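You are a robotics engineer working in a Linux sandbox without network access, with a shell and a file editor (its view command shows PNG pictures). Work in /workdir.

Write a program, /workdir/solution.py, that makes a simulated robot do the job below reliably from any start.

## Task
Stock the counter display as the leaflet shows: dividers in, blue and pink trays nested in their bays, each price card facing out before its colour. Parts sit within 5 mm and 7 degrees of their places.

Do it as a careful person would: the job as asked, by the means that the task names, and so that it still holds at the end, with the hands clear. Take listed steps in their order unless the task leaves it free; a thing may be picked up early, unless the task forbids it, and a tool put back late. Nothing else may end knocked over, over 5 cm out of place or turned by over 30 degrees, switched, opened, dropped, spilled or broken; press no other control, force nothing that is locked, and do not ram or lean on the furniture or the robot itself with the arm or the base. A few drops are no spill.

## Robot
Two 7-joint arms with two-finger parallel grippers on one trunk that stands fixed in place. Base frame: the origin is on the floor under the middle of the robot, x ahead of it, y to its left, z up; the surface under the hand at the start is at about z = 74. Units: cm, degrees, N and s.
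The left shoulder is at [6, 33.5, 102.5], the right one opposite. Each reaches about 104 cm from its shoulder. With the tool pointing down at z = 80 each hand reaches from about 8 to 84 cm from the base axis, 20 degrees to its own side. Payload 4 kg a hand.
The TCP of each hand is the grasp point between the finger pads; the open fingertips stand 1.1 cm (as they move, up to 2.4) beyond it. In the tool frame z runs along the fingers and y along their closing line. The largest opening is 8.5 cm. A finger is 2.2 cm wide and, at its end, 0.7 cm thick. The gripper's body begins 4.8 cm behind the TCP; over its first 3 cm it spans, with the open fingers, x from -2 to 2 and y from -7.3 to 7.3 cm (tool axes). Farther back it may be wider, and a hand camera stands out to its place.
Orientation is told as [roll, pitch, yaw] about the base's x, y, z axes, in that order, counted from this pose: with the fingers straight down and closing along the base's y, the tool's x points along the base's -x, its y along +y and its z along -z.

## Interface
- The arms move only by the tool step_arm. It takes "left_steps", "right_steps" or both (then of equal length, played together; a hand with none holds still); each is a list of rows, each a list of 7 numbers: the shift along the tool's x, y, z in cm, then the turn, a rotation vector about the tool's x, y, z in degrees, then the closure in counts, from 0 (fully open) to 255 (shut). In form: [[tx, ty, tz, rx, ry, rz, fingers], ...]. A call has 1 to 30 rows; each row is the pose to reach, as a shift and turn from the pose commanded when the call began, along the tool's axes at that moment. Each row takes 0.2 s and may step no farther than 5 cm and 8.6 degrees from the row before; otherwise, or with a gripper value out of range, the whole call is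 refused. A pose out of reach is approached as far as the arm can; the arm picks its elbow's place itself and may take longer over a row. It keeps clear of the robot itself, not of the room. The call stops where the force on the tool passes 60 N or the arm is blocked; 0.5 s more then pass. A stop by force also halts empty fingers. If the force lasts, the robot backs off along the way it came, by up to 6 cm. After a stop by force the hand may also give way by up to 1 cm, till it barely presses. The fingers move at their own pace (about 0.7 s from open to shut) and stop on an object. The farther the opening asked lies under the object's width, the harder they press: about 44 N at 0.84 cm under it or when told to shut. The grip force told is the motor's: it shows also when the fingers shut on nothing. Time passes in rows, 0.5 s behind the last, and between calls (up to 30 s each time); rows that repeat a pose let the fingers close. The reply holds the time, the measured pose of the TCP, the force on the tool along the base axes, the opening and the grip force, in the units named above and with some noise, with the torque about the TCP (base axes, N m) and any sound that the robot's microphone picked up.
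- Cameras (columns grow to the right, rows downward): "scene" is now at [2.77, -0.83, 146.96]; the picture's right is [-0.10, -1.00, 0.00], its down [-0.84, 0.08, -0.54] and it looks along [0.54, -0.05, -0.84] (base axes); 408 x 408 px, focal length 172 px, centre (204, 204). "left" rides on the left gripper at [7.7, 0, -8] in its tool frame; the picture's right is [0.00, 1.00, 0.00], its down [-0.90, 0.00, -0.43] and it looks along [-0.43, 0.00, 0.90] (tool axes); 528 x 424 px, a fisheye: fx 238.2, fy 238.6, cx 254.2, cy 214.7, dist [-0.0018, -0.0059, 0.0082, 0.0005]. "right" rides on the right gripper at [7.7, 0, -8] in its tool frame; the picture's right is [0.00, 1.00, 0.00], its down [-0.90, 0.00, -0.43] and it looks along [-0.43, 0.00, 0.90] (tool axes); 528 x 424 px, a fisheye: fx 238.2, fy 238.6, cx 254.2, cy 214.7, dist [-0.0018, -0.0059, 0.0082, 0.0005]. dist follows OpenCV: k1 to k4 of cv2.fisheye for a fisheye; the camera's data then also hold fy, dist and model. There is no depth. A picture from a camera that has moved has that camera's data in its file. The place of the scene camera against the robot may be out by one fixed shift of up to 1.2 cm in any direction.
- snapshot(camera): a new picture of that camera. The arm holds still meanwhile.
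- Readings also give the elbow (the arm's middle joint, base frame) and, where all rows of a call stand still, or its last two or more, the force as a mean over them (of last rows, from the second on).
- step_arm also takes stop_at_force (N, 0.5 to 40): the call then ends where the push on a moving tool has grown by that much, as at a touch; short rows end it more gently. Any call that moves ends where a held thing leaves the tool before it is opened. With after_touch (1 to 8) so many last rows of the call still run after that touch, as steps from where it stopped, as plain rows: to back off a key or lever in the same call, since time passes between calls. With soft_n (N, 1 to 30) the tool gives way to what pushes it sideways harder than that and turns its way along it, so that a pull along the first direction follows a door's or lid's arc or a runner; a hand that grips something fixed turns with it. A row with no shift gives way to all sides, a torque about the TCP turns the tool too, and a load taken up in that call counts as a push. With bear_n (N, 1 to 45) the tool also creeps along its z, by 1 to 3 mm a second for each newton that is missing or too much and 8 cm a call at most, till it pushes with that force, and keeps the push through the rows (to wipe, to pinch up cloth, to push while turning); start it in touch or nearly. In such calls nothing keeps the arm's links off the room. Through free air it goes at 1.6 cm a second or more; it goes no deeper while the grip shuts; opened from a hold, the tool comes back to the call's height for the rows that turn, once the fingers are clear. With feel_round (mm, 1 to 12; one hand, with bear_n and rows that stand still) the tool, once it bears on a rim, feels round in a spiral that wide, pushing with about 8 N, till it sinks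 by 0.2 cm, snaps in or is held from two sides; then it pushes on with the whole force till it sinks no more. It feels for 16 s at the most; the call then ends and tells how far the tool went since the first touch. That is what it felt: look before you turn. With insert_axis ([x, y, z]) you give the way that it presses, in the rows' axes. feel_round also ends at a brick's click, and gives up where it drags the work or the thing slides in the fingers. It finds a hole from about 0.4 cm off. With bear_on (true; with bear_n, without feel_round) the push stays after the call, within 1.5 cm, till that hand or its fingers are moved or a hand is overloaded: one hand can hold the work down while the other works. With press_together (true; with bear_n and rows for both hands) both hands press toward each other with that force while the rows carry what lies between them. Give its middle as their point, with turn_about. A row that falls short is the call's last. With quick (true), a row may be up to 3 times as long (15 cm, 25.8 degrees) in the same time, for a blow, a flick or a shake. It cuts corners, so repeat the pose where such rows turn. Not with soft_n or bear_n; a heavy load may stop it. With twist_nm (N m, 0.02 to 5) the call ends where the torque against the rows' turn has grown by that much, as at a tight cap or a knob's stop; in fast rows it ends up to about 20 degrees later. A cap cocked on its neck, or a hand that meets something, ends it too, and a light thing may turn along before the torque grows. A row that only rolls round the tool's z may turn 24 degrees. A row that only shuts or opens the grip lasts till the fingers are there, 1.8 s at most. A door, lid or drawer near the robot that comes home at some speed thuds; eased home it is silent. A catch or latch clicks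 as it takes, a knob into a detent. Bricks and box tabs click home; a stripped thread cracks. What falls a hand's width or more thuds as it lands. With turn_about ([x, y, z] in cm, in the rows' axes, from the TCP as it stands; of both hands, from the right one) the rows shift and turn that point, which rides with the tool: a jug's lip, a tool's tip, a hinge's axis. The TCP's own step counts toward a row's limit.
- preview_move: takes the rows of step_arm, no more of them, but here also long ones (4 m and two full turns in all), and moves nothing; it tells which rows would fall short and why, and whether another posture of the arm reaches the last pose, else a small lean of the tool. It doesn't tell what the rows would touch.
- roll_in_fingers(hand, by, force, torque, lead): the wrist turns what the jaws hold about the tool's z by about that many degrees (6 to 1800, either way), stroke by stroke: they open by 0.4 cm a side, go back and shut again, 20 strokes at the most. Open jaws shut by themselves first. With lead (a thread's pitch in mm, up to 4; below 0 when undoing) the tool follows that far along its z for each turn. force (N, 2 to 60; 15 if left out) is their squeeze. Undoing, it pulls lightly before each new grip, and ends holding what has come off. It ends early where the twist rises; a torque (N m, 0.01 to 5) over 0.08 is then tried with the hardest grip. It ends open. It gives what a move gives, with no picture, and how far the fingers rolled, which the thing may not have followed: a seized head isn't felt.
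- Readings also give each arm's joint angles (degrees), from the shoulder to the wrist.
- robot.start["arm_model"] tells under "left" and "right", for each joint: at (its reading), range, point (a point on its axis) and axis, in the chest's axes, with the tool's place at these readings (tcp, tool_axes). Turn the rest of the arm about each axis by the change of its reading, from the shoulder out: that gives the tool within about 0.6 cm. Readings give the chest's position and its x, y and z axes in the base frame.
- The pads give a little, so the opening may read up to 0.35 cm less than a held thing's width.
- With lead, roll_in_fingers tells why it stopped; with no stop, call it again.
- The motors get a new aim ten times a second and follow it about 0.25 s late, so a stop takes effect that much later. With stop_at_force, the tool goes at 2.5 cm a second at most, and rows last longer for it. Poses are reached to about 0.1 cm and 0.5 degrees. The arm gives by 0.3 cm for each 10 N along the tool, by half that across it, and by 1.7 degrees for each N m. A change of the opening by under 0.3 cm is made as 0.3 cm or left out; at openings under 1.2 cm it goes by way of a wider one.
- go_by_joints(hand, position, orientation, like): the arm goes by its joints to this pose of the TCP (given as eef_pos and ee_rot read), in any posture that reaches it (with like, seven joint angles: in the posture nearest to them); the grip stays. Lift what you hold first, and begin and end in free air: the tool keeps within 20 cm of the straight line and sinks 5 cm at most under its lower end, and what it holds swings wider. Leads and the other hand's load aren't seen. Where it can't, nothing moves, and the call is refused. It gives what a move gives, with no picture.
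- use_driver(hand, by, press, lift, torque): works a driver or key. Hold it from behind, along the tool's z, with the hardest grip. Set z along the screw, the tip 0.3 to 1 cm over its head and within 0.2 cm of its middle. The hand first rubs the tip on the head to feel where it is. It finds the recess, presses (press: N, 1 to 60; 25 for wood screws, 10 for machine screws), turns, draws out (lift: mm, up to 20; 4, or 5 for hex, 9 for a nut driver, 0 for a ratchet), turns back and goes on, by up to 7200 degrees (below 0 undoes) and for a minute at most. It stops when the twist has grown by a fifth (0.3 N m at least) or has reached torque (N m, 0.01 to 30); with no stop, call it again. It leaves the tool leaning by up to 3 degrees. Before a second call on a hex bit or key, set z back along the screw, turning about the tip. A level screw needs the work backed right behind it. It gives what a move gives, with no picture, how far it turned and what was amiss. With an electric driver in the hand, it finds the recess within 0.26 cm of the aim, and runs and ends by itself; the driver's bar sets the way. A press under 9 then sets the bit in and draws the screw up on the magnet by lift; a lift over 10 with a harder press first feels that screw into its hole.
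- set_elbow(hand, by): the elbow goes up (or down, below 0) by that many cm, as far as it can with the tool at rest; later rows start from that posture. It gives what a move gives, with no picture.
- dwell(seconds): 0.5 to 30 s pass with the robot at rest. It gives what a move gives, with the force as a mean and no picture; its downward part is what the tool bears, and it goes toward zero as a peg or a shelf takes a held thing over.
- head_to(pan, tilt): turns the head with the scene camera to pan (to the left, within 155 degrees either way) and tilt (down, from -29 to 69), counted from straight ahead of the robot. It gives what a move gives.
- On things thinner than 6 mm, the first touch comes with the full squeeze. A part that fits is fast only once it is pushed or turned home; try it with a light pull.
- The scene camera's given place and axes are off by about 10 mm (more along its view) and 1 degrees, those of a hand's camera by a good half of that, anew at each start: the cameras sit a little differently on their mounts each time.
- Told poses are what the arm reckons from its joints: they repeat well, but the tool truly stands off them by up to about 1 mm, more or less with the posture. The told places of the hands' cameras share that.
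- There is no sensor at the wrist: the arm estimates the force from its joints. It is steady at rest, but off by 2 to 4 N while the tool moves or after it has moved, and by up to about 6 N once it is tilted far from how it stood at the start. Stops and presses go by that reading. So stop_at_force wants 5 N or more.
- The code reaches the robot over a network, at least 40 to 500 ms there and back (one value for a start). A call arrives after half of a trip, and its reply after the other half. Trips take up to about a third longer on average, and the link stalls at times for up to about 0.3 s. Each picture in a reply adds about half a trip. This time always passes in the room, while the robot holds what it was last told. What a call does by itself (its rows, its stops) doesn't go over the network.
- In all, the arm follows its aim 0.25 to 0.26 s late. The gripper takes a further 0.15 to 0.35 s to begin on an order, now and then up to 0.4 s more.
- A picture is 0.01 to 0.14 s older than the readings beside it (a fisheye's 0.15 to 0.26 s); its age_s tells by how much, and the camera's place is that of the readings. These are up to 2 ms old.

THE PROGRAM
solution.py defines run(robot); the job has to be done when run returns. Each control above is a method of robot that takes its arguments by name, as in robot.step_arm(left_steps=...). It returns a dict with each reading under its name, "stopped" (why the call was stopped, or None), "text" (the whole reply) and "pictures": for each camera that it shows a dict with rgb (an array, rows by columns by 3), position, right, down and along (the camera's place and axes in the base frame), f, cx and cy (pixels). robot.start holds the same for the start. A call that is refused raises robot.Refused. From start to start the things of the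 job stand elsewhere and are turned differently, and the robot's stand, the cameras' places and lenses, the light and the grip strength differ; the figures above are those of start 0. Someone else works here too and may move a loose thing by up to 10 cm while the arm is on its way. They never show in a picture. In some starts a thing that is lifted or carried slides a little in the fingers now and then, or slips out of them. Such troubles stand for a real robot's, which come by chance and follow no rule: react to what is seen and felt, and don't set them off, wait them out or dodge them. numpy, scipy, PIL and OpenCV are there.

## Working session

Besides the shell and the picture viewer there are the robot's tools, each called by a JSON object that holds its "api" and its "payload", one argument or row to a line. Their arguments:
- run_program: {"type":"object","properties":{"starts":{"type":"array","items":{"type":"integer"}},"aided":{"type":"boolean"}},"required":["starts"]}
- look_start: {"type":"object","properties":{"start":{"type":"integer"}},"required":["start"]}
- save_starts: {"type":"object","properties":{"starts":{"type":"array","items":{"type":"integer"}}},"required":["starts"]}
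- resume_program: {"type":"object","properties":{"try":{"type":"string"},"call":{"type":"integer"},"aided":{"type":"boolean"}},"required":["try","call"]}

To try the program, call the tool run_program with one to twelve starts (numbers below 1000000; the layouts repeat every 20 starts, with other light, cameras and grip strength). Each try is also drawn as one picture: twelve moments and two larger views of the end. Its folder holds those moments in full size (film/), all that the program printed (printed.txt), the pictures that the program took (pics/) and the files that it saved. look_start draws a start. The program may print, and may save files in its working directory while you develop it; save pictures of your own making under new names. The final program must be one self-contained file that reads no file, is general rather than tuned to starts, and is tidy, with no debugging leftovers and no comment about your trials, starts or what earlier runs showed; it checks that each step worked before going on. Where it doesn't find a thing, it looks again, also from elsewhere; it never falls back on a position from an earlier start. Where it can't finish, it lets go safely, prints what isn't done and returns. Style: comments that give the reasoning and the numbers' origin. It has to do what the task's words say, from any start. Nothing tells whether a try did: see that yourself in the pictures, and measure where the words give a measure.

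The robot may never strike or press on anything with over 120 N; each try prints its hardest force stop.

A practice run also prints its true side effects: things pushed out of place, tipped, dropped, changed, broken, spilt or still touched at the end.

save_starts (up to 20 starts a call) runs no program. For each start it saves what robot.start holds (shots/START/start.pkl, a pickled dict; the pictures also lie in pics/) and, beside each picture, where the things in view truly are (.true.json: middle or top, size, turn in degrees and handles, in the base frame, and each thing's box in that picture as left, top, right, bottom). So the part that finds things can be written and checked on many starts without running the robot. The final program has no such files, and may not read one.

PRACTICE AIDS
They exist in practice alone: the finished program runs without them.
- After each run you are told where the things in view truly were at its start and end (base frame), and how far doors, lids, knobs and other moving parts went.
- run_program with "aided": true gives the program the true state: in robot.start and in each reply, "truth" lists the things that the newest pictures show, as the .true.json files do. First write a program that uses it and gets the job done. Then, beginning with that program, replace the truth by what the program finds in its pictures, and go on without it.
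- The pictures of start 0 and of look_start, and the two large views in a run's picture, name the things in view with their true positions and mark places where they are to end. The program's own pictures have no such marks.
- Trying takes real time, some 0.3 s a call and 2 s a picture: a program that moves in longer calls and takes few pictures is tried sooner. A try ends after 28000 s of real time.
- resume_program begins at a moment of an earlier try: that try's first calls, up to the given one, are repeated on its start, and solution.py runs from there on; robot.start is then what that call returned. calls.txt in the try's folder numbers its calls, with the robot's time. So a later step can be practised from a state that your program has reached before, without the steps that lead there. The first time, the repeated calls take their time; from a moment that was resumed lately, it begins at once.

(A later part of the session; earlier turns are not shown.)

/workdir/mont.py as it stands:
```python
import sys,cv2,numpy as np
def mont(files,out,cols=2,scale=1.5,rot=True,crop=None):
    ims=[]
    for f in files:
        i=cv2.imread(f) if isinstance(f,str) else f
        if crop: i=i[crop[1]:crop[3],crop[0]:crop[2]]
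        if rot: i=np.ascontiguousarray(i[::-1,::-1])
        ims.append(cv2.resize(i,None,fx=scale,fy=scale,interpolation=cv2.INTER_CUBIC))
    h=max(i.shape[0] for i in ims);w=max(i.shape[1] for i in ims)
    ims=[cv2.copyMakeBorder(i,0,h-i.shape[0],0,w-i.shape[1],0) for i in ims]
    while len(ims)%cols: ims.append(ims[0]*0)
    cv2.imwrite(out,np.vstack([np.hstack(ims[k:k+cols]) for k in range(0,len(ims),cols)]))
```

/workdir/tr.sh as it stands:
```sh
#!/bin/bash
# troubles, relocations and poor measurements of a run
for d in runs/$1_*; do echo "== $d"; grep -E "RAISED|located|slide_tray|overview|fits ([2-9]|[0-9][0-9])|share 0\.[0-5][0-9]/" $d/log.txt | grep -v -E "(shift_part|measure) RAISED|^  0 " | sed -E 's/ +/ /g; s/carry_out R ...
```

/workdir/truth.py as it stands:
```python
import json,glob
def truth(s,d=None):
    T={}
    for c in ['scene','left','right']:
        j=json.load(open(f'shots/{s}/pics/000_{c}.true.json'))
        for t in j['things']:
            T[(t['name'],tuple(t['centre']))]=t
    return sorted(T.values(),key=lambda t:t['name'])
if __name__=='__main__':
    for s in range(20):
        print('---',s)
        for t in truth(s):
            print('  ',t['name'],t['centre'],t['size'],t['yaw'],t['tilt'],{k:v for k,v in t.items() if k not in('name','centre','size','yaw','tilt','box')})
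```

{"api": "run_program", "payload": {
  "starts": [456,457,458,459,460,461,462,463,464,465,466,467]
}}

```text
start 456: the program ran to its end; ended at 831 s after 443 calls; force stops 0; side effects: none; picture: runs/040_start456/film.png
truly, at the start (base frame, cm): shelf divider middle [33.1, -32.9, 76.5], turned 77.0 degrees; shelf divider middle [36.0, -8.6, 76.5], turned -68.0 degrees; shelf divider middle [43.9, -11.8, 76.5], turned -88.0 degrees; snack tray middle [57.9, 13.6, 75.9], turned -69.0 degrees; snack tray middle [52.8, -58.1, 75.9], turned 151.0 degrees; snack tray middle [49.9, 35.5, 75.9], turned 120.0 degrees; snack tray middle [67.7, -36.3, 75.9], turned -73.0 degrees; snack tray middle [38.6, 11.3, 75.9], turned 88.0 degrees; snack tray middle [47.5, -39.9, 75.9], turned -103.0 degrees; snack tray middle [74.6, 32.6, 75.9], turned 8.0 degrees; price card middle [72.8, -51.7, 77.1], turned -101.0 degrees; price card middle [67.8, -50.7, 77.1], turned -101.0 degrees; counter display middle [57.7, -12.0, 79.0], turned -90.0 degrees; ticket block middle [70.3, -51.2, 75.0], turned -101.0 degrees
truly, at the end (base frame, cm): shelf divider middle [58.0, 0.8, 78.7], turned 180.0 degrees; shelf divider middle [58.0, -24.8, 78.7], turned 0.0 degrees; shelf divider middle [58.0, -12.0, 78.7], turned 0.0 degrees; snack tray middle [57.9, -5.6, 78.7], turned -90.0 degrees; snack tray middle [58.0, -5.6, 79.2], turned -90.0 degrees; snack tray middle [57.9, -5.6, 78.1], turned -90.0 degrees; snack tray middle [58.0, -5.6, 79.8], turned -90.0 degrees; snack tray middle [58.1, -18.5, 78.1], turned 90.0 degrees; snack tray middle [58.1, -18.5, 78.7], turned 90.0 degrees; snack tray middle [58.1, -18.5, 79.2], turned -90.0 degrees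; price card middle [47.9, -5.5, 76.9], turned -90.0 degrees; price card middle [48.0, -18.3, 76.9], turned -90.0 degrees
The display is stocked.

start 457: the program ran to its end; ended at 886 s after 471 calls; force stops 0; side effects: none; picture: runs/040_start457/film.png
truly, at the start (base frame, cm): shelf divider middle [23.5, -1.6, 76.5], turned -90.0 degrees; shelf divider middle [30.4, -9.5, 76.5], turned -107.0 degrees; shelf divider middle [23.8, 20.3, 76.5], turned 101.0 degrees; snack tray middle [59.5, 20.6, 75.9], turned -78.0 degrees; snack tray middle [39.7, -53.7, 75.9], turned 164.0 degrees; snack tray middle [38.8, 35.7, 75.9], turned 159.0 degrees; snack tray middle [54.8, -31.2, 75.9], turned -87.0 degrees; snack tray middle [36.7, 17.4, 75.9], turned -93.0 degrees; snack tray middle [36.0, -30.8, 75.9], turned -103.0 degrees; snack tray middle [63.8, 39.1, 75.9], turned -15.0 degrees; price card middle [56.3, -46.3, 77.1], turned -128.0 degrees; price card middle [52.4, -43.2, 77.1], turned -128.0 degrees; counter display middle [47.7, -7.0, 79.0], turned -90.0 degrees; leaflet middle [77.4, -19.0, 87.3], turned -93.0 degrees; ticket block middle [54.3, -44.8, 75.0], turned -128.0 degrees
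truly, at the end (base frame, cm): shelf divider middle [48.1, -19.8, 78.7], turned -180.0 degrees; shelf divider middle [48.1, -7.0, 78.7], turned -180.0 degrees; shelf divider middle [48.0, 5.8, 78.7], turned 0.0 degrees; snack tray middle [48.0, -0.6, 79.2], turned -91.0 degrees; snack tray middle [48.0, -0.6, 78.1], turned -91.0 degrees; snack tray middle [48.0, -0.6, 78.7], turned 89.0 degrees; snack tray middle [48.0, -0.6, 79.8], turned -91.0 degrees; snack tray middle [48.0, -13.4, 78.1], turned 90.0 degrees; snack tray middle [48.0, -13.4, 78.7], turned -90.0 degrees; snack tray middle [48.0, -13.4, 79.2], turned -90.0 degrees; price card middle [37.9, -0.6, 76.9], turned -90.0 degrees; price card middle [38.0, -13.3, 76.9], turned -90.0 degrees; ticket block middle [54.3, -44.8, 75.0], turned -128.0 degrees
The display is stocked.

start 458: the program ran to its end; ended at 986 s after 467 calls; force stops 0; side effects: none; picture: runs/040_start458/film.png
truly, at the start (base frame, cm): shelf divider middle [38.9, -12.7, 76.5], turned -89.0 degrees; shelf divider middle [45.1, -14.5, 76.5], turned -90.0 degrees; shelf divider middle [49.0, -10.2, 76.5], turned -93.0 degrees; snack tray middle [70.2, 12.0, 75.9], turned -85.0 degrees; snack tray middle [51.5, -59.7, 75.9], turned -127.0 degrees; snack tray middle [47.1, 31.5, 75.9], turned 48.0 degrees; snack tray middle [69.3, -35.8, 75.9], turned -96.0 degrees; snack tray middle [48.4, 11.8, 75.9], turned -77.0 degrees; snack tray middle [50.2, -40.0, 75.9], turned -10.0 degrees; snack tray middle [73.6, 33.1, 75.9], turned 29.0 degrees; price card middle [70.0, -49.8, 77.1], turned -70.0 degrees; price card middle [65.3, -51.5, 77.1], turned -70.0 degrees; counter display middle [62.7,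 -12.0, 79.0], turned -90.0 degrees; ticket block middle [67.7, -50.7, 75.0], turned -70.0 degrees
truly, at the end (base frame, cm): shelf divider middle [63.0, -24.8, 78.7], turned 0.0 degrees; shelf divider middle [63.1, -12.0, 78.7], turned 180.0 degrees; shelf divider middle [63.1, 0.9, 78.7], turned 0.0 degrees; snack tray middle [63.0, -5.6, 78.7], turned -89.0 degrees; snack tray middle [63.0, -5.6, 79.2], turned -89.0 degrees; snack tray middle [62.9, -5.6, 78.1], turned 91.0 degrees; snack tray middle [63.0, -5.6, 79.8], turned -89.0 degrees; snack tray middle [62.9, -18.4, 78.1], turned -90.0 degrees; snack tray middle [62.9, -18.4, 79.2], turned -90.0 degrees; snack tray middle [62.9, -18.4, 78.7], turned 90.0 degrees; price card middle [53.0, -5.7, 76.9], turned -90.0 degrees; price card middle [53.0, -18.4, 76.9], turned -90.0 degrees
the divider slipped out of the fingers; looking again
The display is stocked.

start 459: the program ran to its end; ended at 869 s after 464 calls; force stops 0; side effects: none; picture: runs/040_start459/film.png
truly, at the start (base frame, cm): shelf divider middle [23.2, -21.1, 76.5], turned 91.0 degrees; shelf divider middle [27.6, -8.2, 76.5], turned -85.0 degrees; shelf divider middle [33.7, -8.9, 76.5], turned -80.0 degrees; snack tray middle [53.3, 13.2, 75.9], turned 168.0 degrees; snack tray middle [31.1, -61.9, 75.9], turned -32.0 degrees; snack tray middle [31.3, 36.0, 75.9], turned 58.0 degrees; snack tray middle [54.8, -36.8, 75.9], turned -100.0 degrees; snack tray middle [32.3, 16.6, 75.9], turned -174.0 degrees; snack tray middle [35.9, -40.5, 75.9], turned -93.0 degrees; snack tray middle [54.2, 36.6, 75.9], turned -76.0 degrees; price card middle [53.4, -53.3, 77.1], turned -77.0 degrees; price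 card middle [48.5, -54.5, 77.1], turned -77.0 degrees; counter display middle [47.7, -12.0, 79.0], turned -90.0 degrees; leaflet middle [74.7, -4.4, 87.3], turned -82.0 degrees; ticket block middle [50.9, -53.9, 75.0], turned -77.0 degrees
truly, at the end (base frame, cm): shelf divider middle [48.1, 0.8, 78.7], turned 0.0 degrees; shelf divider middle [48.1, -12.0, 78.7], turned 0.0 degrees; shelf divider middle [48.1, -24.8, 78.7], turned 0.0 degrees; snack tray middle [48.1, -5.6, 79.2], turned -90.0 degrees; snack tray middle [48.1, -5.6, 78.7], turned 90.0 degrees; snack tray middle [48.1, -5.6, 78.1], turned -90.0 degrees; snack tray middle [48.1, -5.6, 79.8], turned -90.0 degrees; snack tray middle [48.0, -18.4, 78.1], turned 90.0 degrees; snack tray middle [48.0, -18.3, 79.2], turned -90.0 degrees; snack tray middle [47.9, -18.4, 78.7], turned -90.0 degrees; price card middle [38.0, -5.6, 76.9], turned -90.0 degrees; price card middle [37.9, -18.3, 76.9], turned -90.0 degrees; ticket block middle [50.9, -53.9, 75.0], turned -77.0 degrees
The display is stocked.

start 460: the program ran to its end; ended at 923 s after 472 calls; force stops 0; side effects: none; picture: runs/040_start460/film.png
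truly, at the start (base frame, cm): shelf divider middle [39.9, -13.1, 76.5], turned -90.0 degrees; shelf divider middle [44.5, -5.4, 76.5], turned -89.0 degrees; shelf divider middle [48.9, -2.7, 76.5], turned -85.0 degrees; snack tray middle [70.6, 18.1, 75.9], turned 92.0 degrees; snack tray middle [48.3, -47.3, 75.9], turned 69.0 degrees; snack tray middle [53.1, 36.3, 75.9], turned 124.0 degrees; snack tray middle [78.3, -30.6, 75.9], turned -102.0 degrees; snack tray middle [50.0, 18.9, 75.9], turned -101.0 degrees; snack tray middle [47.5, -30.8, 75.9], turned -81.0 degrees; snack tray middle [79.6, 36.7, 75.9], turned 91.0 degrees; price card middle [82.5, -46.9, 77.1], turned -88.0 degrees; price card middle [77.5, -47.0, 77.1], turned -88.0 degrees; counter display middle [62.7, -7.0, 79.0], turned -90.0 degrees
truly, at the end (base frame, cm): shelf divider middle [63.1, -19.7, 78.7], turned 0.0 degrees; shelf divider middle [63.1, 5.8, 78.7], turned 0.0 degrees; shelf divider middle [63.0, -6.9, 78.7], turned 0.0 degrees; snack tray middle [63.0, -0.6, 79.2], turned 89.0 degrees; snack tray middle [63.0, -0.6, 79.8], turned -91.0 degrees; snack tray middle [63.0, -0.6, 78.1], turned 89.0 degrees; snack tray middle [63.0, -0.6, 78.7], turned -91.0 degrees; snack tray middle [63.0, -13.3, 78.7], turned -90.0 degrees; snack tray middle [63.0, -13.3, 78.1], turned 90.0 degrees; snack tray middle [63.0, -13.4, 79.2], turned 90.0 degrees; price card middle [53.0, -0.5, 76.9], turned -90.0 degrees; price card middle [53.0, -13.5, 76.9], turned -90.0 degrees
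the blue tray is not where it was; looking again
The display is stocked.

start 461: the program ran to its end; ended at 852 s after 453 calls; force stops 0; side effects: none; picture: runs/040_start461/film.png
truly, at the start (base frame, cm): shelf divider middle [35.7, 8.4, 76.5], turned 71.0 degrees; shelf divider middle [34.9, -18.3, 76.5], turned -88.0 degrees; shelf divider middle [43.2, -18.8, 76.5], turned 101.0 degrees; snack tray middle [73.6, 13.0, 75.9], turned -83.0 degrees; snack tray middle [38.3, -54.7, 75.9], turned 177.0 degrees; snack tray middle [49.5, 31.2, 75.9], turned 104.0 degrees; snack tray middle [63.9, -34.7, 75.9], turned -92.0 degrees; snack tray middle [50.0, 15.4, 75.9], turned -82.0 degrees; snack tray middle [45.7, -37.5, 75.9], turned -78.0 degrees; snack tray middle [76.6, 30.0, 75.9], turned 60.0 degrees; price card middle [65.2, -48.4, 77.1], turned -68.0 degrees; price card middle [60.6, -50.2, 77.1], turned -68.0 degrees; counter display middle [57.7, -12.0, 79.0], turned -90.0 degrees; ticket block middle [62.9, -49.3, 75.0], turned -68.0 degrees
truly, at the end (base frame, cm): shelf divider middle [58.0, -12.0, 78.7], turned 0.0 degrees; shelf divider middle [58.1, 0.8, 78.7], turned 0.0 degrees; shelf divider middle [58.1, -24.7, 78.7], turned -180.0 degrees; snack tray middle [58.0, -5.5, 78.7], turned -90.0 degrees; snack tray middle [58.0, -5.5, 79.2], turned 90.0 degrees; snack tray middle [58.0, -5.6, 78.1], turned -90.0 degrees; snack tray middle [58.0, -5.5, 79.8], turned -90.0 degrees; snack tray middle [58.0, -18.4, 78.1], turned -91.0 degrees; snack tray middle [58.0, -18.4, 79.2], turned 89.0 degrees; snack tray middle [58.0, -18.4, 78.7], turned 89.0 degrees; price card middle [48.0, -5.6, 76.9], turned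 -90.0 degrees; price card middle [48.0, -18.5, 76.9], turned -90.0 degrees
The display is stocked.

start 462: the program crashed; ended at 458 s after 241 calls; force stops 0; side effects: none; picture: runs/040_start462/film.png
truly, at the start (base frame, cm): shelf divider middle [25.4, 2.1, 76.5], turned 90.0 degrees; shelf divider middle [29.6, 1.3, 76.5], turned -88.0 degrees; shelf divider middle [34.1, 1.9, 76.5], turned -92.0 degrees; snack tray middle [54.9, 25.4, 75.9], turned -93.0 degrees; snack tray middle [41.6, -43.1, 75.9], turned 178.0 degrees; snack tray middle [33.4, 45.8, 75.9], turned 92.0 degrees; snack tray middle [61.5, -21.3, 75.9], turned -81.0 degrees; snack tray middle [34.6, 28.1, 75.9], turned -74.0 degrees; snack tray middle [33.6, -24.6, 75.9], turned -76.0 degrees; snack tray middle [59.6, 52.4, 75.9], turned -66.0 degrees; price card middle [66.1, -34.3, 77.1], turned -67.0 degrees; price card middle [61.5, -36.3, 77.1], turned -67.0 degrees; counter display middle [47.7, 3.0, 79.0], turned -90.0 degrees; leaflet middle [78.4, 10.6, 87.3], turned -97.0 degrees; ticket block middle [63.8, -35.3, 75.0], turned -67.0 degrees
truly, at the end (base frame, cm): shelf divider middle [48.1, -9.8, 78.7], turned 0.0 degrees; shelf divider middle [48.1, 3.0, 78.7], turned 180.0 degrees; shelf divider middle [48.0, 15.8, 78.7], turned -180.0 degrees; snack tray middle [54.9, 25.4, 75.9], turned -93.0 degrees; snack tray middle [41.6, -43.1, 75.9], turned 178.0 degrees; snack tray middle [33.4, 45.8, 75.9], turned 92.0 degrees; snack tray middle [61.5, -21.3, 75.9], turned -81.0 degrees; snack tray middle [34.6, 28.1, 75.9], turned -74.0 degrees; snack tray middle [33.6, -24.6, 75.9], turned -76.0 degrees; snack tray middle [59.6, 52.4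, 75.9], turned -66.0 degrees; price card middle [66.1, -34.3, 77.1], turned -67.0 degrees; price card middle [61.5, -36.3, 77.1], turned -67.0 degrees
the divider does not sit right; looking again
Traceback (most recent call last):
  File "solution.py", line 2000, in _measure
    try: return _mh(s, views, play, frame, *a)
                ~~~^^^^^^^^^^^^^^^^^^^^^^^^^^^
  File "solution.py", line 1645, in measure
    raise Trouble("the %s is not seen where it should be" % part.name)
<run_path>.Trouble: the divider is not seen where it should be

During handling of the above exception, another exception occurred:

Traceback (most recent call last):
  File "solution.py", line 2013, in run
    try: _run(_Robot(robot))
         ~~~~^^^^^^^^^^^^^^^
  File "solution.py", line 1900, in run
    job.stock(place)
    ~~~~~~~~~^^^^^^^
  File "solution.py", line 1871, in stock
    action(place)
    ~~~~~~^^^^^^^
  File "solution.py", line 1988, in g
    return f(s, place)
  File "solution.py", line 1932, in g
    try: r = f(self, *a, **k)
             ~^^^^^^^^^^^^^^^
  File "solution.py", line 1850, in recover
    return self.settle(place, [self.nearer(seat[:3, 3])])
           ~~~~~~~~~~~^^^^^^^^^^^^^^^^^^^^^^^^^^^^^^^^^^^
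  File "solution.py", line 1932, in g
    try: r = f(self, *a, **k)
             ~^^^^^^^^^^^^^^^
  File "solution.py", line 1788, in settle
    self.measure(views, SEATED, part.T, stack)
    ~~~~~~~~~~~~^^^^^^^^^^^^^^^^^^^^^^^^^^^^^^
  File "solution.py", line 2001, in _measure
    finally: log("held:" if arm.holds() else "seated:", six(inv(frame) @ part.T @ inv(T0) @ frame), "D", six(inv(D0) @ s.display.T)[[0, 1, 2, 5]], "share %.2f/%.2f" % (_ag(views[-1:], part, s.bodies), _ag(views, s.display, s.bodies)), "fits", _state["fits"], _true(part), "" if arm.holds() else "est %s" % apply(inv(s.display.T) @ part.T, (0, 0, 0)))
                            ^^^^^^^^^
AttributeError: 'NoneType' object has no attribute 'holds'

start 463: the program ran to its end; ended at 890 s after 462 calls; force stops 0; side effects: none; picture: runs/040_start463/film.png
truly, at the start (base frame, cm): shelf divider middle [21.8, -14.3, 76.5], turned -90.0 degrees; shelf divider middle [25.7, -17.1, 76.5], turned -87.0 degrees; shelf divider middle [32.7, -19.6, 76.5], turned -85.0 degrees; snack tray middle [54.1, 7.8, 75.9], turned -87.0 degrees; snack tray middle [32.4, -62.6, 75.9], turned 9.0 degrees; snack tray middle [40.0, 31.3, 75.9], turned -169.0 degrees; snack tray middle [54.2, -41.1, 75.9], turned -89.0 degrees; snack tray middle [29.8, 6.8, 75.9], turned -89.0 degrees; snack tray middle [32.3, -42.4, 75.9], turned -70.0 degrees; snack tray middle [71.9, 26.1, 75.9], turned 154.0 degrees; price card middle [64.2, -55.7, 77.1], turned -114.0 degrees; price card middle [59.6, -53.7, 77.1], turned -114.0 degrees; counter display middle [47.7, -17.0, 79.0], turned -90.0 degrees; leaflet middle [77.5, -12.1, 87.3], turned -99.0 degrees
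truly, at the end (base frame, cm): shelf divider middle [48.1, -17.0, 78.7], turned 180.0 degrees; shelf divider middle [48.1, -4.2, 78.7], turned 180.0 degrees; shelf divider middle [48.1, -29.8, 78.7], turned 0.0 degrees; snack tray middle [48.0, -10.6, 78.7], turned -90.0 degrees; snack tray middle [48.0, -10.5, 79.2], turned 90.0 degrees; snack tray middle [48.0, -10.6, 78.1], turned -90.0 degrees; snack tray middle [48.0, -10.5, 79.8], turned -90.0 degrees; snack tray middle [48.0, -23.4, 78.1], turned 90.0 degrees; snack tray middle [48.0, -23.4, 79.2], turned 90.0 degrees; snack tray middle [48.0, -23.4, 78.7], turned 90.0 degrees; price card middle [37.9, -10.5, 76.9], turned -90.0 degrees; price card middle [37.9, -23.3, 76.9], turned -90.0 degrees
The display is stocked.

start 464: the program ran to its end; ended at 1022 s after 486 calls; force stops 0; side effects: none; picture: runs/040_start464/film.png
truly, at the start (base frame, cm): shelf divider middle [31.2, -18.6, 76.5], turned -91.0 degrees; shelf divider middle [36.8, 0.0, 76.5], turned -84.0 degrees; shelf divider middle [43.0, -6.6, 76.5], turned -79.0 degrees; snack tray middle [63.0, 24.4, 75.9], turned -108.0 degrees; snack tray middle [51.1, -49.3, 75.9], turned 100.0 degrees; snack tray middle [44.2, 43.1, 75.9], turned 20.0 degrees; snack tray middle [64.3, -28.6, 75.9], turned -90.0 degrees; snack tray middle [38.9, 22.3, 75.9], turned -84.0 degrees; snack tray middle [43.6, -26.6, 75.9], turned -95.0 degrees; snack tray middle [73.0, 44.4, 75.9], turned -174.0 degrees; price card middle [74.8, -41.3, 77.1], turned -91.0 degrees; price card middle [69.8, -41.2, 77.1], turned -91.0 degrees; counter display middle [57.7, -2.0, 79.0], turned -90.0 degrees; ticket block middle [72.3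, -41.2, 75.0], turned -91.0 degrees
truly, at the end (base frame, cm): shelf divider middle [58.0, 10.8, 78.7], turned 0.0 degrees; shelf divider middle [58.0, -2.0, 78.7], turned 0.0 degrees; shelf divider middle [58.0, -14.8, 78.7], turned 0.0 degrees; snack tray middle [57.9, 4.5, 79.2], turned -90.0 degrees; snack tray middle [57.9, 4.4, 78.7], turned 90.0 degrees; snack tray middle [57.9, 4.4, 78.1], turned 90.0 degrees; snack tray middle [57.9, 4.5, 79.8], turned -90.0 degrees; snack tray middle [57.9, -8.4, 78.1], turned 90.0 degrees; snack tray middle [57.9, -8.5, 78.7], turned -90.0 degrees; snack tray middle [58.0, -8.5, 79.2], turned 90.0 degrees; price card middle [47.9, 4.3, 76.9], turned -90.0 degrees; price card middle [47.9, -8.3, 76.9], turned -90.0 degrees
the fingers missed the pink tray; looking again
The display is stocked.

start 465: the program ran to its end; ended at 994 s after 525 calls; force stops 0; side effects: none; picture: runs/040_start465/film.png
truly, at the start (base frame, cm): shelf divider middle [29.2, -0.1, 76.5], turned 91.0 degrees; shelf divider middle [33.3, 0.5, 76.5], turned -94.0 degrees; shelf divider middle [38.6, 5.2, 76.5], turned -83.0 degrees; snack tray middle [65.1, 27.0, 75.9], turned -89.0 degrees; snack tray middle [43.4, -43.8, 75.9], turned 97.0 degrees; snack tray middle [37.2, 51.1, 75.9], turned -21.0 degrees; snack tray middle [61.3, -21.0, 75.9], turned -89.0 degrees; snack tray middle [40.5, 27.7, 75.9], turned 86.0 degrees; snack tray middle [43.4, -19.3, 75.9], turned 84.0 degrees; snack tray middle [72.0, 42.5, 75.9], turned 172.0 degrees; price card middle [71.1, -33.3, 77.1], turned -66.0 degrees; price card middle [66.5, -35.3, 77.1], turned -66.0 degrees; counter display middle [52.7, 3.0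, 79.0], turned -90.0 degrees; leaflet middle [81.7, -5.9, 87.3], turned -92.0 degrees; ticket block middle [68.8, -34.3, 75.0], turned -66.0 degrees
truly, at the end (base frame, cm): shelf divider middle [53.1, -9.8, 78.7], turned -180.0 degrees; shelf divider middle [53.1, 3.0, 78.7], turned 0.0 degrees; shelf divider middle [53.0, 15.8, 78.7], turned 0.0 degrees; snack tray middle [52.9, 9.4, 78.7], turned -89.0 degrees; snack tray middle [52.9, 9.4, 79.8], turned -89.0 degrees; snack tray middle [52.9, 9.4, 78.1], turned 91.0 degrees; snack tray middle [52.9, 9.4, 79.2], turned -89.0 degrees; snack tray middle [52.9, -3.4, 78.1], turned -90.0 degrees; snack tray middle [52.9, -3.4, 78.7], turned 90.0 degrees; snack tray middle [52.9, -3.4, 79.2], turned 90.0 degrees; price card middle [43.0, 9.5, 76.9], turned -90.0 degrees; price card middle [42.9, -3.3, 76.9], turned -90.0 degrees
the blue tray is not where it was; looking again
the pink card slipped out of the fingers; looking again
The display is stocked.

start 466: the program ran to its end; ended at 897 s after 448 calls; force stops 0; side effects: none; picture: runs/040_start466/film.png
truly, at the start (base frame, cm): shelf divider middle [38.5, 19.0, 76.5], turned 92.0 degrees; shelf divider middle [43.4, -1.5, 76.5], turned -83.0 degrees; shelf divider middle [49.3, 3.3, 76.5], turned -86.0 degrees; snack tray middle [70.0, 27.1, 75.9], turned -82.0 degrees; snack tray middle [56.2, -49.6, 75.9], turned -96.0 degrees; snack tray middle [59.2, 46.4, 75.9], turned -161.0 degrees; snack tray middle [71.5, -23.8, 75.9], turned 105.0 degrees; snack tray middle [49.8, 25.2, 75.9], turned -86.0 degrees; snack tray middle [51.7, -29.5, 75.9], turned 158.0 degrees; snack tray middle [77.5, 47.3, 75.9],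 turned 37.0 degrees; price card middle [76.3, -38.1, 77.1], turned -80.0 degrees; price card middle [71.3, -38.9, 77.1], turned -80.0 degrees; counter display middle [62.7, 3.0, 79.0], turned -90.0 degrees
truly, at the end (base frame, cm): shelf divider middle [63.1, 3.0, 78.7], turned -180.0 degrees; shelf divider middle [63.1, -9.8, 78.7], turned 0.0 degrees; shelf divider middle [63.0, 15.8, 78.7], turned 0.0 degrees; snack tray middle [63.0, 9.4, 79.2], turned -90.0 degrees; snack tray middle [63.0, 9.4, 79.8], turned 90.0 degrees; snack tray middle [63.0, 9.3, 78.1], turned -90.0 degrees; snack tray middle [63.0, 9.3, 78.7], turned 90.0 degrees; snack tray middle [62.9, -3.5, 78.7], turned -90.0 degrees; snack tray middle [62.9, -3.5, 78.1], turned 90.0 degrees; snack tray middle [62.9, -3.5, 79.2], turned 90.0 degrees; price card middle [52.9, 9.5, 76.9], turned -90.0 degrees; price card middle [52.9, -3.3, 76.9], turned -90.0 degrees
The display is stocked.

start 467: the program ran to its end; ended at 1626 s after 676 calls; force stops 0; side effects: none; picture: runs/040_start467/film.png
truly, at the start (base frame, cm): shelf divider middle [22.2, -2.4, 76.5], turned 75.0 degrees; shelf divider middle [28.7, -14.9, 76.5], turned -89.0 degrees; shelf divider middle [34.2, -20.8, 76.5], turned -92.0 degrees; snack tray middle [61.0, 6.0, 75.9], turned -104.0 degrees; snack tray middle [42.5, -61.0, 75.9], turned 81.0 degrees; snack tray middle [37.9, 23.3, 75.9], turned 5.0 degrees; snack tray middle [50.0, -40.7, 75.9], turned -79.0 degrees; snack tray middle [35.8, 5.7, 75.9], turned -97.0 degrees; snack tray middle [31.1, -40.9, 75.9], turned -90.0 degrees; snack tray middle [66.1, 25.2, 75.9], turned -102.0 degrees; price card middle [62.0, -56.1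, 77.1], turned -77.0 degrees; price card middle [57.1, -57.2, 77.1], turned -77.0 degrees; leaflet middle [79.5, -26.5, 87.3], turned -89.0 degrees; ticket block middle [59.5, -56.6, 75.0], turned -77.0 degrees; counter display middle [47.7, -17.0, 79.0], turned -90.0 degrees
truly, at the end (base frame, cm): shelf divider middle [48.0, -29.8, 78.7], turned 0.0 degrees; shelf divider middle [48.1, -17.0, 78.7], turned -180.0 degrees; shelf divider middle [48.1, -4.2, 78.7], turned -180.0 degrees; snack tray middle [48.1, -10.6, 78.7], turned -90.0 degrees; snack tray middle [48.1, -10.6, 79.2], turned -90.0 degrees; snack tray middle [48.1, -10.6, 78.1], turned 90.0 degrees; snack tray middle [48.1, -10.6, 79.8], turned -90.0 degrees; snack tray middle [48.1, -23.4, 78.1], turned 90.0 degrees; snack tray middle [48.1, -23.4, 79.2], turned -90.0 degrees; snack tray middle [48.1, -23.4, 78.7], turned -90.0 degrees; price card middle [38.0, -10.7, 76.9], turned -90.0 degrees; price card middle [38.0, -23.3, 76.9], turned -90.0 degrees; ticket block middle [59.5, -56.6, 75.0], turned -79.0 degrees
the blue card slipped out of the fingers; looking again
The display is stocked.
```

```bash
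cd /workdir; ./tr.sh 040
```

```text
== runs/040_start456
== runs/040_start457
307 544 slide_tray [48.04 -0.65 77.38]
317 569 slide_tray [48.04 -0.79 77.4 ]
383 689 slide_tray [47.95 -0.58 77.94]
== runs/040_start458
113 223 ('the divider slipped out of the fingers')
== runs/040_start459
== runs/040_start460
123 222 held: [-0.05 0.01 -0.19 -0. 0.79 0.01] D [-0.01 0.01 0.02 -0.07] share 0.88/0.84 fits 2 
167 306 ('the blue tray is not where it was')
193 363 located blue tray [58.16 33.8 75.92] up [ 0. -0. 1.] 
== runs/040_start461
125 219 held: [ 0. 0.01 -0.02 0. 0.42 0. ] D [-0. 0. 0.04 -0.01] share 0.85/0.80 fits 2 
== runs/040_start462
210 374 settle RAISED Trouble('the divider does not sit right')
210 374 ('the divider does not sit right')
238 448 located divider [48.06 16.21 78.68] up [0. 0.13 0.99] 
241 458 settle RAISED AttributeError("'NoneType' object has no attribute 'holds'")
241 458 recover RAISED AttributeError("'NoneType' object has no attribute 'holds'")
== runs/040_start463
== runs/040_start464
264 537 ('the fingers missed the pink tray')
288 595 located pink tray [ 37.16 -19.23 75.9 ] up [-0. 0.01 1. ] 
== runs/040_start465
123 220 held: [ 0.01 0.03 -0.11 0. 0.11 0.02] D [ 0.03 -0.03 0.04 0.09] share 0.97/0.85 fits 2 
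168 292 ('the blue tray is not where it was')
191 343 located blue tray [ 48.48 -40.2 75.89] up [0. 0. 1.] 
364 656 slide_tray [53.03 -3.35 77.29]
454 843 ('the pink card slipped out of the fingers')
== runs/040_start466
== runs/040_start467
295 645 slide_tray [ 48.08 -23.41 76.85]
308 679 slide_tray [ 48.11 -23.32 76.69]
345 757 slide_tray [ 48.1 -10.2 77.35]
385 849 slide_tray [ 47.66 -23.45 77.13]
439 978 ('the blue card slipped out of the fingers')
463 1041 located blue card [ 34.11 -39.61 74.06] up [ 1. -0. -0.01] 
607 1436 held: [ 0.05 -0.06 0.02 -0. -0.28 -0.07] D [-0.04 0.06 0.02 -0.06] share 0.91/0.44 fits 5 
5
```

```bash
cd /workdir; sed -i 's/log("held:" if arm.holds() else "seated:"/log("held:" if arm and arm.holds() else "seated:"/; s/"" if arm.holds() else "est/"" if arm and arm.holds() else "est/' tail_dev.py; grep -E "calibrate|held|seated|filled|choose|located|RAISED|short" runs/040_start462/log.txt | cut -c1-230; awk '$1>=210' runs/040_start462/log.txt | grep refit | cut -c1-120 | head -60
```

```text
 28    50  calibrate [np.float64(0.7919665938533863), np.float64(0.8168422733077906)] display[48.03  3.08 73.99  0.    0.    0.01] [array([-0.41,  0.32,  0.2 ,  0.14, -0.09, -0.26]), array([ 0.3 ,  0.1 , -0.33,  0.36,  0.33,  0.09
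 68   121  calibrate [np.float64(0.8579136690647482), np.float64(0.864010989010989)] display[48.    3.08 73.94  0.01 -0.01 -0.03] [array([-0.44,  0.15,  0.23, -0.08, -0.1 , -0.24]), array([ 0.24,  0.05, -0.34,  0.29,  0.4 ,  0.1 ]
 81   155  choose (divider[25.31  2.21 73.93  0.19  0.2  90.02], right, 25, place[  0.  -12.8   2.2], 5.21)
 96   188    held: [ 0.05  0.02  0.04  0.01 -0.35  0.02] D [ 0.02 -0.04 -0.01 -0.08] share 0.96/0.84 fits 1  
 99   191    held: [-0.1   0.    0.23  0.   -0.56 -0.  ] D [-0.05 -0.02  0.01 -0.03] share 0.75/0.82 fits 1  
 99   191    short 0.0
105   201      seated: [ 0.07  0.45  0.04  5.13 -0.17  0.02] D [ 0.02  0.04 -0.02 -0.03] share 0.82/0.85 fits 1  est [  0.06 -12.39   2.26]
105   201    filled [0.21 5.12]
109   208  choose (divider[29.59  1.39 73.93  0.05  0.05 92.51], left, 0, place[0.  0.  2.2], 5.28)
125   242    held: [ 0.17 -0.01 -0.21 -0.01 -0.43 -0.01] D [0.01 0.06 0.06 0.11] share 0.95/0.81 fits 1  
128   246    held: [ 0.07 -0.   -0.23 -0.   -0.95 -0.  ] D [0.03 0.01 0.02 0.06] share 0.85/0.76 fits 1  
128   246    short 0.0
134   255    held: [-0.06 -0.01  0.28 -0.01  0.87 -0.01] D [-0.01 -0.06  0.02 -0.03] share 0.94/0.79 fits 1  
137   258    held: [ 0.05 -0.   -0.26 -0.   -0.81 -0.  ] D [ 0.03  0.02 -0.    0.01] share 0.79/0.77 fits 1  
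137   258    short 0.0
143   267    held: [-0.06 -0.01  0.27 -0.01  0.73 -0.01] D [-0.01 -0.01  0.01 -0.01] share 0.96/0.80 fits 1  
146   270    held: [ 0.08 -0.   -0.24 -0.   -0.39 -0.  ] D [0.01 0.02 0.01 0.02] share 0.87/0.76 fits 1  
146   270    short 0.0
152   278    held: [-0.05 -0.    0.18 -0.01  0.17 -0.  ] D [-0.02 -0.03  0.01 -0.  ] share 0.93/0.78 fits 1  
155   281    held: [ 0.06 -0.02 -0.28 -0.   -0.81 -0.01] D [ 0.04 -0.   -0.02 -0.05] share 0.84/0.75 fits 1  
155   281    short 0.0
161   290    held: [-0.08 -0.01  0.21 -0.01  0.47 -0.01] D [-0.02 -0.03  0.    0.03] share 0.95/0.77 fits 1  
164   294    held: [ 0.1   0.01 -0.2  -0.   -0.4   0.  ] D [ 0.    0.02 -0.01 -0.05] share 0.79/0.76 fits 1  
164   294    short 0.0
170   301    held: [-0.11  0.01  0.29 -0.    0.26  0.  ] D [0.   0.01 0.01 0.02] share 0.95/0.79 fits 1  
173   305    held: [ 0.09 -0.   -0.14 -0.   -0.62 -0.  ] D [ 0.02 -0.01 -0.03 -0.  ] share 0.83/0.76 fits 1  
173   305    short 0.0
179   314      seated: [-0.01 -0.11 -0.03 -1.29 -0.09 -0.02] D [-0.02  0.04 -0.01  0.02] share 0.87/0.86 fits 1  est [ 0.01 -0.14  2.19]
179   314    filled [0.09 1.29]
185   327  choose (divider[34.12  2.02 73.94 -0.05 -0.06 88.51], left, 35, place[ 0.  12.8  2.2], 5.32)
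201   361    held: [-0.04 -0.01 -0.12  0.    0.   -0.01] D [-0.08 -0.05 -0.   -0.02] share 0.85/0.96 fits 1  
204   365    held: [0.01 0.02 0.06 0.   0.11 0.01] D [-0.02 -0.02 -0.03  0.03] share 0.81/0.90 fits 1  
204   365    short 0.0
210   374      seated: [ 0.05  0.83  0.07  9.26 -0.04  0.16] D [ 0.01  0.2  -0.04  0.04] share 0.66/0.89 fits 1  est [ 0.04 13.43  2.31]
210   374    settle RAISED Trouble('the divider does not sit right')
210   374  carry_out RAISED Trouble('the divider does not sit right')
238   448      located divider [48.06 16.21 78.68] up [0.   0.13 0.99] 
241   458    settle RAISED AttributeError("'NoneType' object has no attribute 'holds'")
241   458  recover RAISED AttributeError("'NoneType' object has no attribute 'holds'")
226   411      refit divider[48.04 15.87 76.15 -0.21 -0.02  0.11] 3 share 0.76 
226   411      refit divider[48.02 16.04 76.12  1.72 -0.01  0.13] 3 share 0.74 
226   411      refit divider[47.43 15.96 76.56  2.26  0.01  0.17] 3 share 0.57 
226   411      refit divider[49.18 16.07 76.17  2.    0.02  0.11] 3 share 0.70 
226   411      refit divider[48.05 15.75 76.14  2.72  3.25 -1.91] 3 share 0.51 
226   411      refit divider[48.05 17.32 76.37 16.77 -0.    0.22] 3 share 0.60 
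226   411      refit divider[48.06 15.84 76.16 -0.49  0.02  0.11] 3 share 0.75 
226   411      refit divider[48.03 16.   76.13  1.24 -0.02  0.12] 3 share 0.75 
226   411      refit divider[ 48.33  15.01  76.64 -12.65  -2.36   1.11] 3 share 0.61 
226   411      refit divider[47.95 16.05 76.5   3.05  0.17  0.19] 3 share 0.67 
226   411      refit divider[48.16 16.02 76.55  2.9   0.    0.15] 3 share 0.70 
226   411      refit divider[48.11 16.35 76.19  5.27  0.04  0.14] 3 share 0.81 
226   411      refit blue tray[ 54.9   25.52  74.02  -0.46  -0.78 177.41] 3 share 0.97 
226   411        refit divider[ 48.13   3.23  78.31 -76.12 -91.03  66.26] 3 share 0.18 
226   411        refit divider[ 48.17   3.24  78.18 -78.87 -90.05  65.36] 3 share 0.12 
226   411        refit divider[  48.17    3.35   79.43  -74.61 -102.96   61.73] 3 share 0.20 
226   411        refit divider[ 47.81   4.26  77.91 -68.84 -90.86  78.09] 3 share 0.17 
226   411        refit divider[43.99  2.2  77.39 46.14 58.47 94.86] 3 share 0.19 
226   411        refit divider[44.05  2.46 77.37 41.5  54.81 95.66] 3 share 0.21 
226   411        refit divider[44.74  1.14 79.18 67.86 80.02 83.82] 3 share 0.14 
226   411        refit divider[44.17  1.85 78.04 37.8  64.46 87.93] 3 share 0.08 
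226   411        refit divider[48.04 15.87 76.15 -0.21 -0.02  0.11] 3 share 0.76 
226   411        refit divider[48.03 16.04 76.12  1.73  0.    0.13] 3 share 0.73 
226   411        refit divider[48.87 16.83 77.15  8.78  5.78 -3.67] 3 share 0.43 
226   411        refit divider[48.09 16.1  76.18  2.37  0.07  0.13] 3 share 0.82 
226   411        refit divider[48.16 16.12 76.56  4.02 -0.01  0.14] 3 share 0.73 
226   411        refit divider[48.09 17.26 76.36 16.1   0.01  0.23] 3 share 0.63 
226   411        refit divider[47.78 16.61 76.41  6.94 -0.11  0.03] 3 share 0.76 
226   411        refit divider[48.19 15.09 76.61 -7.63 -0.06  0.14] 3 share 0.69 
226   411        refit divider[48.13 16.28 76.54  5.78 -0.07  0.13] 3 share 0.79 
226   411        refit divider[48.62 17.27 76.35 16.13  0.02  0.2 ] 3 share 0.64 
226   411        refit divider[48.45 16.07 76.5  20.62 -0.7   0.35] 3 share 0.31 
226   411        refit divider[48.09 16.68 76.23  9.1  -0.02  0.13] 3 share 0.86 
226   411        refit divider[  48.19   15.89   81.13 -171.92   -0.23   -0.07] 3 share 0.59 
226   411        refit divider[  48.21   16.13   80.45 -179.22   -0.34    0.15] 3 share 0.64 
226   411        refit divider[  48.12   16.22   81.7  -165.06   -4.57   -5.91] 3 share 0.38 
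226   411        refit divider[ 48.25  16.1   80.53 163.34   0.27  -0.19] 3 share 0.50 
226   411        refit divider[  48.82   15.08   81.84 -178.68   -4.9    -8.18] 3 share 0.37 
226   411        refit divider[  48.17   15.89   81.14 -173.18   -0.26    0.14] 3 share 0.57 
226   411        refit divider[  49.57   15.61   81.99 -162.07   -0.28    0.04] 3 share 0.60 
226   411        refit divider[  49.5    15.89   81.15 -174.14   -0.25    0.12] 3 share 0.55 
226   411        refit divider[  48.97   15.42   81.65 -158.58    2.44    3.15] 3 share 0.44 
226   411        refit divider[  49.39   16.12   80.49 -176.74   -0.21    0.15] 3 share 0.55 
226   411        refit divider[  49.76   14.82   81.09 -157.67   -0.29   -0.27] 3 share 0.48 
226   411        refit divider[  50.78   15.92   81.09 -160.46   -0.29    0.41] 3 share 0.51 
238   448        refit divider[48.06 16.53 76.2   7.3  -0.05  0.19] 6 share 0.76 
238   448        refit divider[48.08 16.46 76.2   6.52 -0.03  0.18] 6 share 0.68 
238   448        refit divider[49.   18.66 76.98 33.55 -0.04  0.15] 6 share 0.55 
238   448        refit divider[45.97 16.54 76.21  7.53 -0.03  0.19] 6 share 0.67 
238   448        refit divider[48.3  16.33 77.04 21.6  -4.88  6.34] 6 share 0.19 
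238   448        refit divider[48.94 16.91 76.29 11.74 -0.07  0.14] 6 share 0.67 
238   448        refit divider[48.84 16.99 76.29 12.74 -0.11  0.14] 6 share 0.65 
238   448        refit divider[49.73 16.47 76.21  6.57 -0.07  0.13] 6 share 0.68 
238   448        refit divider[ 48.49  16.1   76.42 -14.24  -0.8    4.26] 6 share 0.17 
238   448        refit divider[48.07 16.4  76.2   5.87 -0.03  0.17] 6 share 0.74 
238   448        refit divider[46.82 16.52 76.51  5.07 -0.3   0.33] 6 share 0.56 
238   448        refit divider[46.37 16.56 76.2   7.72 -0.04  0.19] 6 share 0.67 
```

```bash
cd /workdir; for s in 467 457; do echo == $s; grep -E "calibrate|seated|slide_tray|filled" runs/040_start$s/log.txt | cut -c1-200; done; sed -n 8,40p dev.py
```

```text
== 467
 26    55  calibrate [np.float64(0.7128867960791851), np.float64(0.8617228330277996)] display[ 48.18 -17.22  73.99   0.     0.    -0.09] [array([-0.12, -0.02,  0.05,  0.1 ,  0.66,  0.11]), array([ 0.2
 64   134  calibrate [np.float64(0.875), np.float64(0.8755656108597285)] display[ 48.1  -17.02  73.9   -0.    -0.    -0.03] [array([-0.08, -0.05,  0.26, -0.06,  0.61,  0.06]), array([ 0.03,  0.41, -0.
101   225      seated: [-0.02 -0.05 -0.04  0.07  0.15 -0.25] D [ 0.02 -0.04 -0.04 -0.  ] share 0.98/0.90 fits 1  est [ -0.04 -12.81   2.2 ]
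101   225    filled [0.03 0.3 ]
130   287      seated: [ 0.04 -0.04 -0.03 -0.02 -0.08 -0.05] D [-0.   -0.   -0.03 -0.03] share 0.89/0.86 fits 1  est [ 0.04 -0.04  2.2 ]
130   287    filled [0.05 0.08]
160   350      seated: [ 0.1  -0.07 -0.   -0.05 -0.3   0.  ] D [ 0.03 -0.02 -0.01 -0.04] share 0.92/0.85 fits 1  est [ 0.06 12.75  2.2 ]
160   350    filled [0.07 0.31]
192   432      seated: [-0.1  -0.05  0.1  -0.14  0.26 -0.71] D [ 0.01 -0.03  0.09 -0.05] share 0.98/0.86 fits 1  est [0.08 6.47 2.2 ]
192   432    filled [0.1  0.73]
225   507      seated: [ 0.07 -0.05  0.02 -0.05 -0.2  -0.52] D [ 0.03 -0.02  0.   -0.06] share 0.99/0.77 fits 1  est [ 0.05 -6.43  2.21]
225   507    filled [0.05 0.51]
254   572      seated: [-0.08 -0.23  0.05 -0.41  0.08  0.18] D [-0.02  0.15 -0.01  0.01] share 0.98/0.86 fits 1  est [0.1  6.47 2.86]
254   572    filled [0.13 0.45]
295   645      seated: [-0.29 -0.   -0.02 -0.56  0.27 -0.19] D [0.02 0.07 0.01 0.08] share 0.96/0.81 fits 1  est [ 0.27 -6.46  2.77]
295   645      slide_tray [ 48.08 -23.41  76.85]
308   679      seated: [-0.24  0.13 -0.16  1.25  0.74 -0.59] D [-0.    0.1  -0.16  0.24] share 0.94/0.69 fits 1  est [ 0.21 -6.63  2.8 ]
308   679      slide_tray [ 48.11 -23.32  76.69]
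317   699      seated: [-0.24  0.1   0.05  0.42  0.17 -0.33] D [ 0.06 -0.14  0.01  0.02] share 0.95/0.81 fits 1  est [ 0.18 -6.36  2.84]
317   699    filled [0.19 0.57]
345   757      seated: [ 0.28  0.17  0.06 -0.15  0.07  0.33] D [0.02 0.15 0.04 0.02] share 0.97/0.84 fits 1  est [0.26 6.41 3.42]
345   757      slide_tray [ 48.1  -10.2   77.35]
356   787      seated: [ 0.15 -0.29 -0.02  0.06 -0.09 -0.09] D [ 0.03 -0.29 -0.03 -0.12] share 0.92/0.72 fits 1  est [0.1  6.4  3.41]
356   787    filled [0.1  0.11]
385   849      seated: [ 0.17  0.04 -0.19 -0.49  0.42 -0.25] D [-0.03 -0.03 -0.14 -0.14] share 0.95/0.81 fits 1  est [ 0.22 -6.33  3.35]
385   849      slide_tray [ 47.66 -23.45  77.13]
398   891      seated: [ 0.6   0.04  0.17 -0.5   0.15 -0.23] D [0.56 0.05 0.11 0.09] share 0.95/0.94 fits 1  est [ 0.03 -6.41  3.45]
398   891    filled [0.06 0.61]
425   945      seated: [ 0.03  0.14 -0.05  0.34  0.22 -0.04] D [-0.04  0.01  0.   -0.01] share 0.88/0.73 fits 1  est [0.06 6.53 3.95]
425   945    filled [0.15 0.4 ]
636  1518      seated: [ 0.31  0.    0.12 -0.11 -1.75  0.09] D [0.17 0.04 0.11 0.18] share 0.92/0.79 fits 1  est [-9.9   6.4   0.61]
636  1518    filled [0.1  1.75]
673  1615      seated: [ 0.12  0.01  0.07 -0.41 -0.63 -0.4 ] D [ 0.04 -0.05  0.02  0.26] share 0.93/0.76 fits 1  est [-10.01  -6.29   0.65]
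673  1615    filled [0.14 1.  ]
== 457
 26    41  calibrate [np.float64(0.7932785299806577), np.float64(0.8601649268315934)] display[48.06 -7.06 73.99  0.    0.    0.07] [array([ 0.13, -0.09,  0.01,  0.23, -0.29, -0.2 ]), array([ 0.28,  0.
 66   107  calibrate [np.float64(0.895910780669145), np.float64(0.9131034482758621)] display[48.   -7.03 73.99 -0.01 -0.01  0.05] [array([ 0.12, -0.1 ,  0.  ,  0.23, -0.27, -0.16]), array([ 0.18,  0.3
103   185      seated: [ 0.03  0.02 -0.01  0.19  0.21  0.16] D [ 0.02  0.03 -0.06 -0.04] share 0.97/0.89 fits 1  est [  0.02 -12.81   2.25]
103   185    filled [0.06 0.35]
132   233      seated: [ 0.04  0.02 -0.05 -0.06  0.17  0.05] D [-0.    0.   -0.04  0.01] share 0.98/0.86 fits 1  est [0.04 0.02 2.19]
132   233    filled [0.06 0.19]
161   283      seated: [-0.02  0.01  0.01 -0.17  0.23 -0.06] D [ 0.03  0.01 -0.02  0.12] share 0.97/0.84 fits 1  est [-0.02 12.8   2.23]
161   283    filled [0.03 0.34]
191   339      seated: [ 0.02 -0.04  0.   -0.14  0.02  0.24] D [ 0.01  0.03 -0.01  0.1 ] share 0.95/0.87 fits 1  est [-0.01  6.41  2.21]
191   339    filled [0.02 0.19]
221   392      seated: [ 0.04 -0.03  0.02  0.05 -0.32 -0.27] D [ 0.02 -0.01  0.01  0.01] share 0.99/0.85 fits 1  est [ 0.02 -6.42  2.2 ]
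221   392    filled [0.02 0.42]
251   445      seated: [ 0.06  0.15 -0.02  0.07 -0.22 -0.11] D [ 0.01  0.04  0.02 -0.  ] share 0.99/0.89 fits 1  est [0.04 6.51 2.76]
251   445    filled [0.13 0.25]
278   491      seated: [-0.08  0.04  0.03 -0.3   0.45 -0.19] D [ 0.02 -0.03  0.03 -0.02] share 0.99/0.81 fits 1  est [ 0.06 -6.4   2.8 ]
278   491    filled [0.05 0.57]
307   544      seated: [-0.62  0.    0.59 -0.27  4.13  0.05] D [ 0.   -0.04 -0.02  0.04] share 0.98/0.84 fits 1  est [-0.62  6.45  4.01]
307   544      slide_tray [48.04 -0.65 77.38]
317   569      seated: [ 0.45  0.11  0.03 -0.25  0.36 -0.12] D [-0.   -0.14  0.02  0.  ] share 0.95/0.71 fits 1  est [0.45 6.65 3.41]
317   569      slide_tray [48.04 -0.79 77.4 ]
326   588      seated: [-0.1  -0.04  0.    0.08  0.13 -0.05] D [-0.01  0.03 -0.01 -0.03] share 0.96/0.79 fits 1  est [-0.1   6.33  3.41]
326   588    filled [0.12 0.16]
354   639      seated: [ 0.04 -0.   -0.05  0.56 -0.21 -0.16] D [ 0.05 -0.01 -0.03 -0.04] share 0.99/0.80 fits 1  est [-0.01 -6.39  3.38]
354   639    filled [0.03 0.6 ]
383   689      seated: [-0.04 -0.23  0.04  0.35 -0.18  0.03] D [ 0.03  0.    0.01 -0.01] share 0.99/0.88 fits 1  est [-0.07  6.17  4.02]
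383   689      slide_tray [47.95 -0.58 77.94]
394   718      seated: [ 0.11 -0.04  0.05  0.41 -0.01 -1.06] D [ 0.09 -0.07  0.04  0.04] share 0.95/0.64 fits 1  est [0.03 6.43 4.01]
394   718    filled [0.04 1.18]
431   796      seated: [ 0.01  0.07  0.03  0.55 -0.33  0.21] D [-0.02 -0.01 -0.03 -0.11] share 0.90/0.83 fits 1  est [-10.04   6.45   0.66]
431   796    filled [0.07 0.72]
468   876      seated: [-0.03  0.06 -0.01  0.15  0.53  0.07] D [-0.03 -0.06 -0.06  0.06] share 0.89/0.81 fits 1  est [-10.07  -6.27   0.64]
468   876    filled [0.13 0.55]
def draw(view,bodies,scene=(),k=2,crop=None,allpts=False):
    im=cv2.resize(view.rgb[...,::-1].astype('u1'),None,fx=k,fy=k,interpolation=cv2.INTER_CUBIC)
    for b in bodies:
        m=Matches(view,b,[*bodies,*scene],3);ok=m.agreeing()
        for p,o in zip(view.project(m.points),ok):
            q=((p+0.5)*k-0.5);cv2.circle(im,(int(q[0]*16),int(q[1]*16)),18,(0,255,0) if o else (0,0,255),-1,cv2.LINE_AA,4)
    if crop is not None:
        c=(view.project(np.array(crop[0],float))*k).astype(int);h=crop[1]
        im=cv2.copyMakeBorder(im,h,h,h,h,0);c=np.clip(c,0,np.array(im.shape[1::-1])-2*h);im=im[c[1]:c[1]+2*h,c[0]:c[0]+2*h]
    return im
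from truth import truth
def rviews(run,pat='*_[lr]*.png',skip0=True,arms=None):
    arms=arms or {n:FakeArm(n) for n in('left','right')};V=[]
    for f in sorted(glob.glob(f'runs/{run}/pics/{pat}')):
        if skip0 and '/000_' in f: continue
        v=View(off.load(f),arms['left' if 'left' in f else 'right']);v.file=f
        v.hiding=[Body(gripper_shape(8.5),v.told@inv(CAMERA))];V.append(v)
    return V
def show(C): print('   ',' | '.join('%.2f (%.1f %.1f %.0f)'%(s,T[0,3],T[1,3],heading(T)) for s,T in C))
def cviews(run):
    DT,M=pickle.load(open(f'runs/{run}/cal.pkl','rb'));arms={n:FakeArm(n) for n in M}
    for n in M: arms[n].mount=M[n]
    return rviews(run,arms=arms),Body(DISPLAY,DT,'display')
def pic_of_call(run):
    "maps the call number of each snapshot to its file"
    calls=[int(l.split()[0]) for l in open(f'runs/{run}/calls.txt') if 'snapshot' in l]
    files=sorted([f for f in glob.glob(f'runs/{run}/pics/*.png') if '/000_' not in f],key=lambda f:int(f.split('/')[-1].split('_')[0]))
    return dict(zip(calls[-len(files):],files))
def view_at(run,call,opening=8.5):
    DT,M=pickle.load(open(f'runs/{run}/cal.pkl','rb'));f=pic_of_call(run)[call];a=FakeArm('left' if 'left' in f else 'right');a.mount=M[a.name]
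    v=View(off.load(f),a);v.file=f;v.tool=v.told@inv(CAMERA);v.hiding=[Body(gripper_shape(opening),v.tool)];return v
def disp(run): return Body(DISPLAY,pickle.load(open(f'runs/{run}/cal.pkl','rb'))[0],'display')
```

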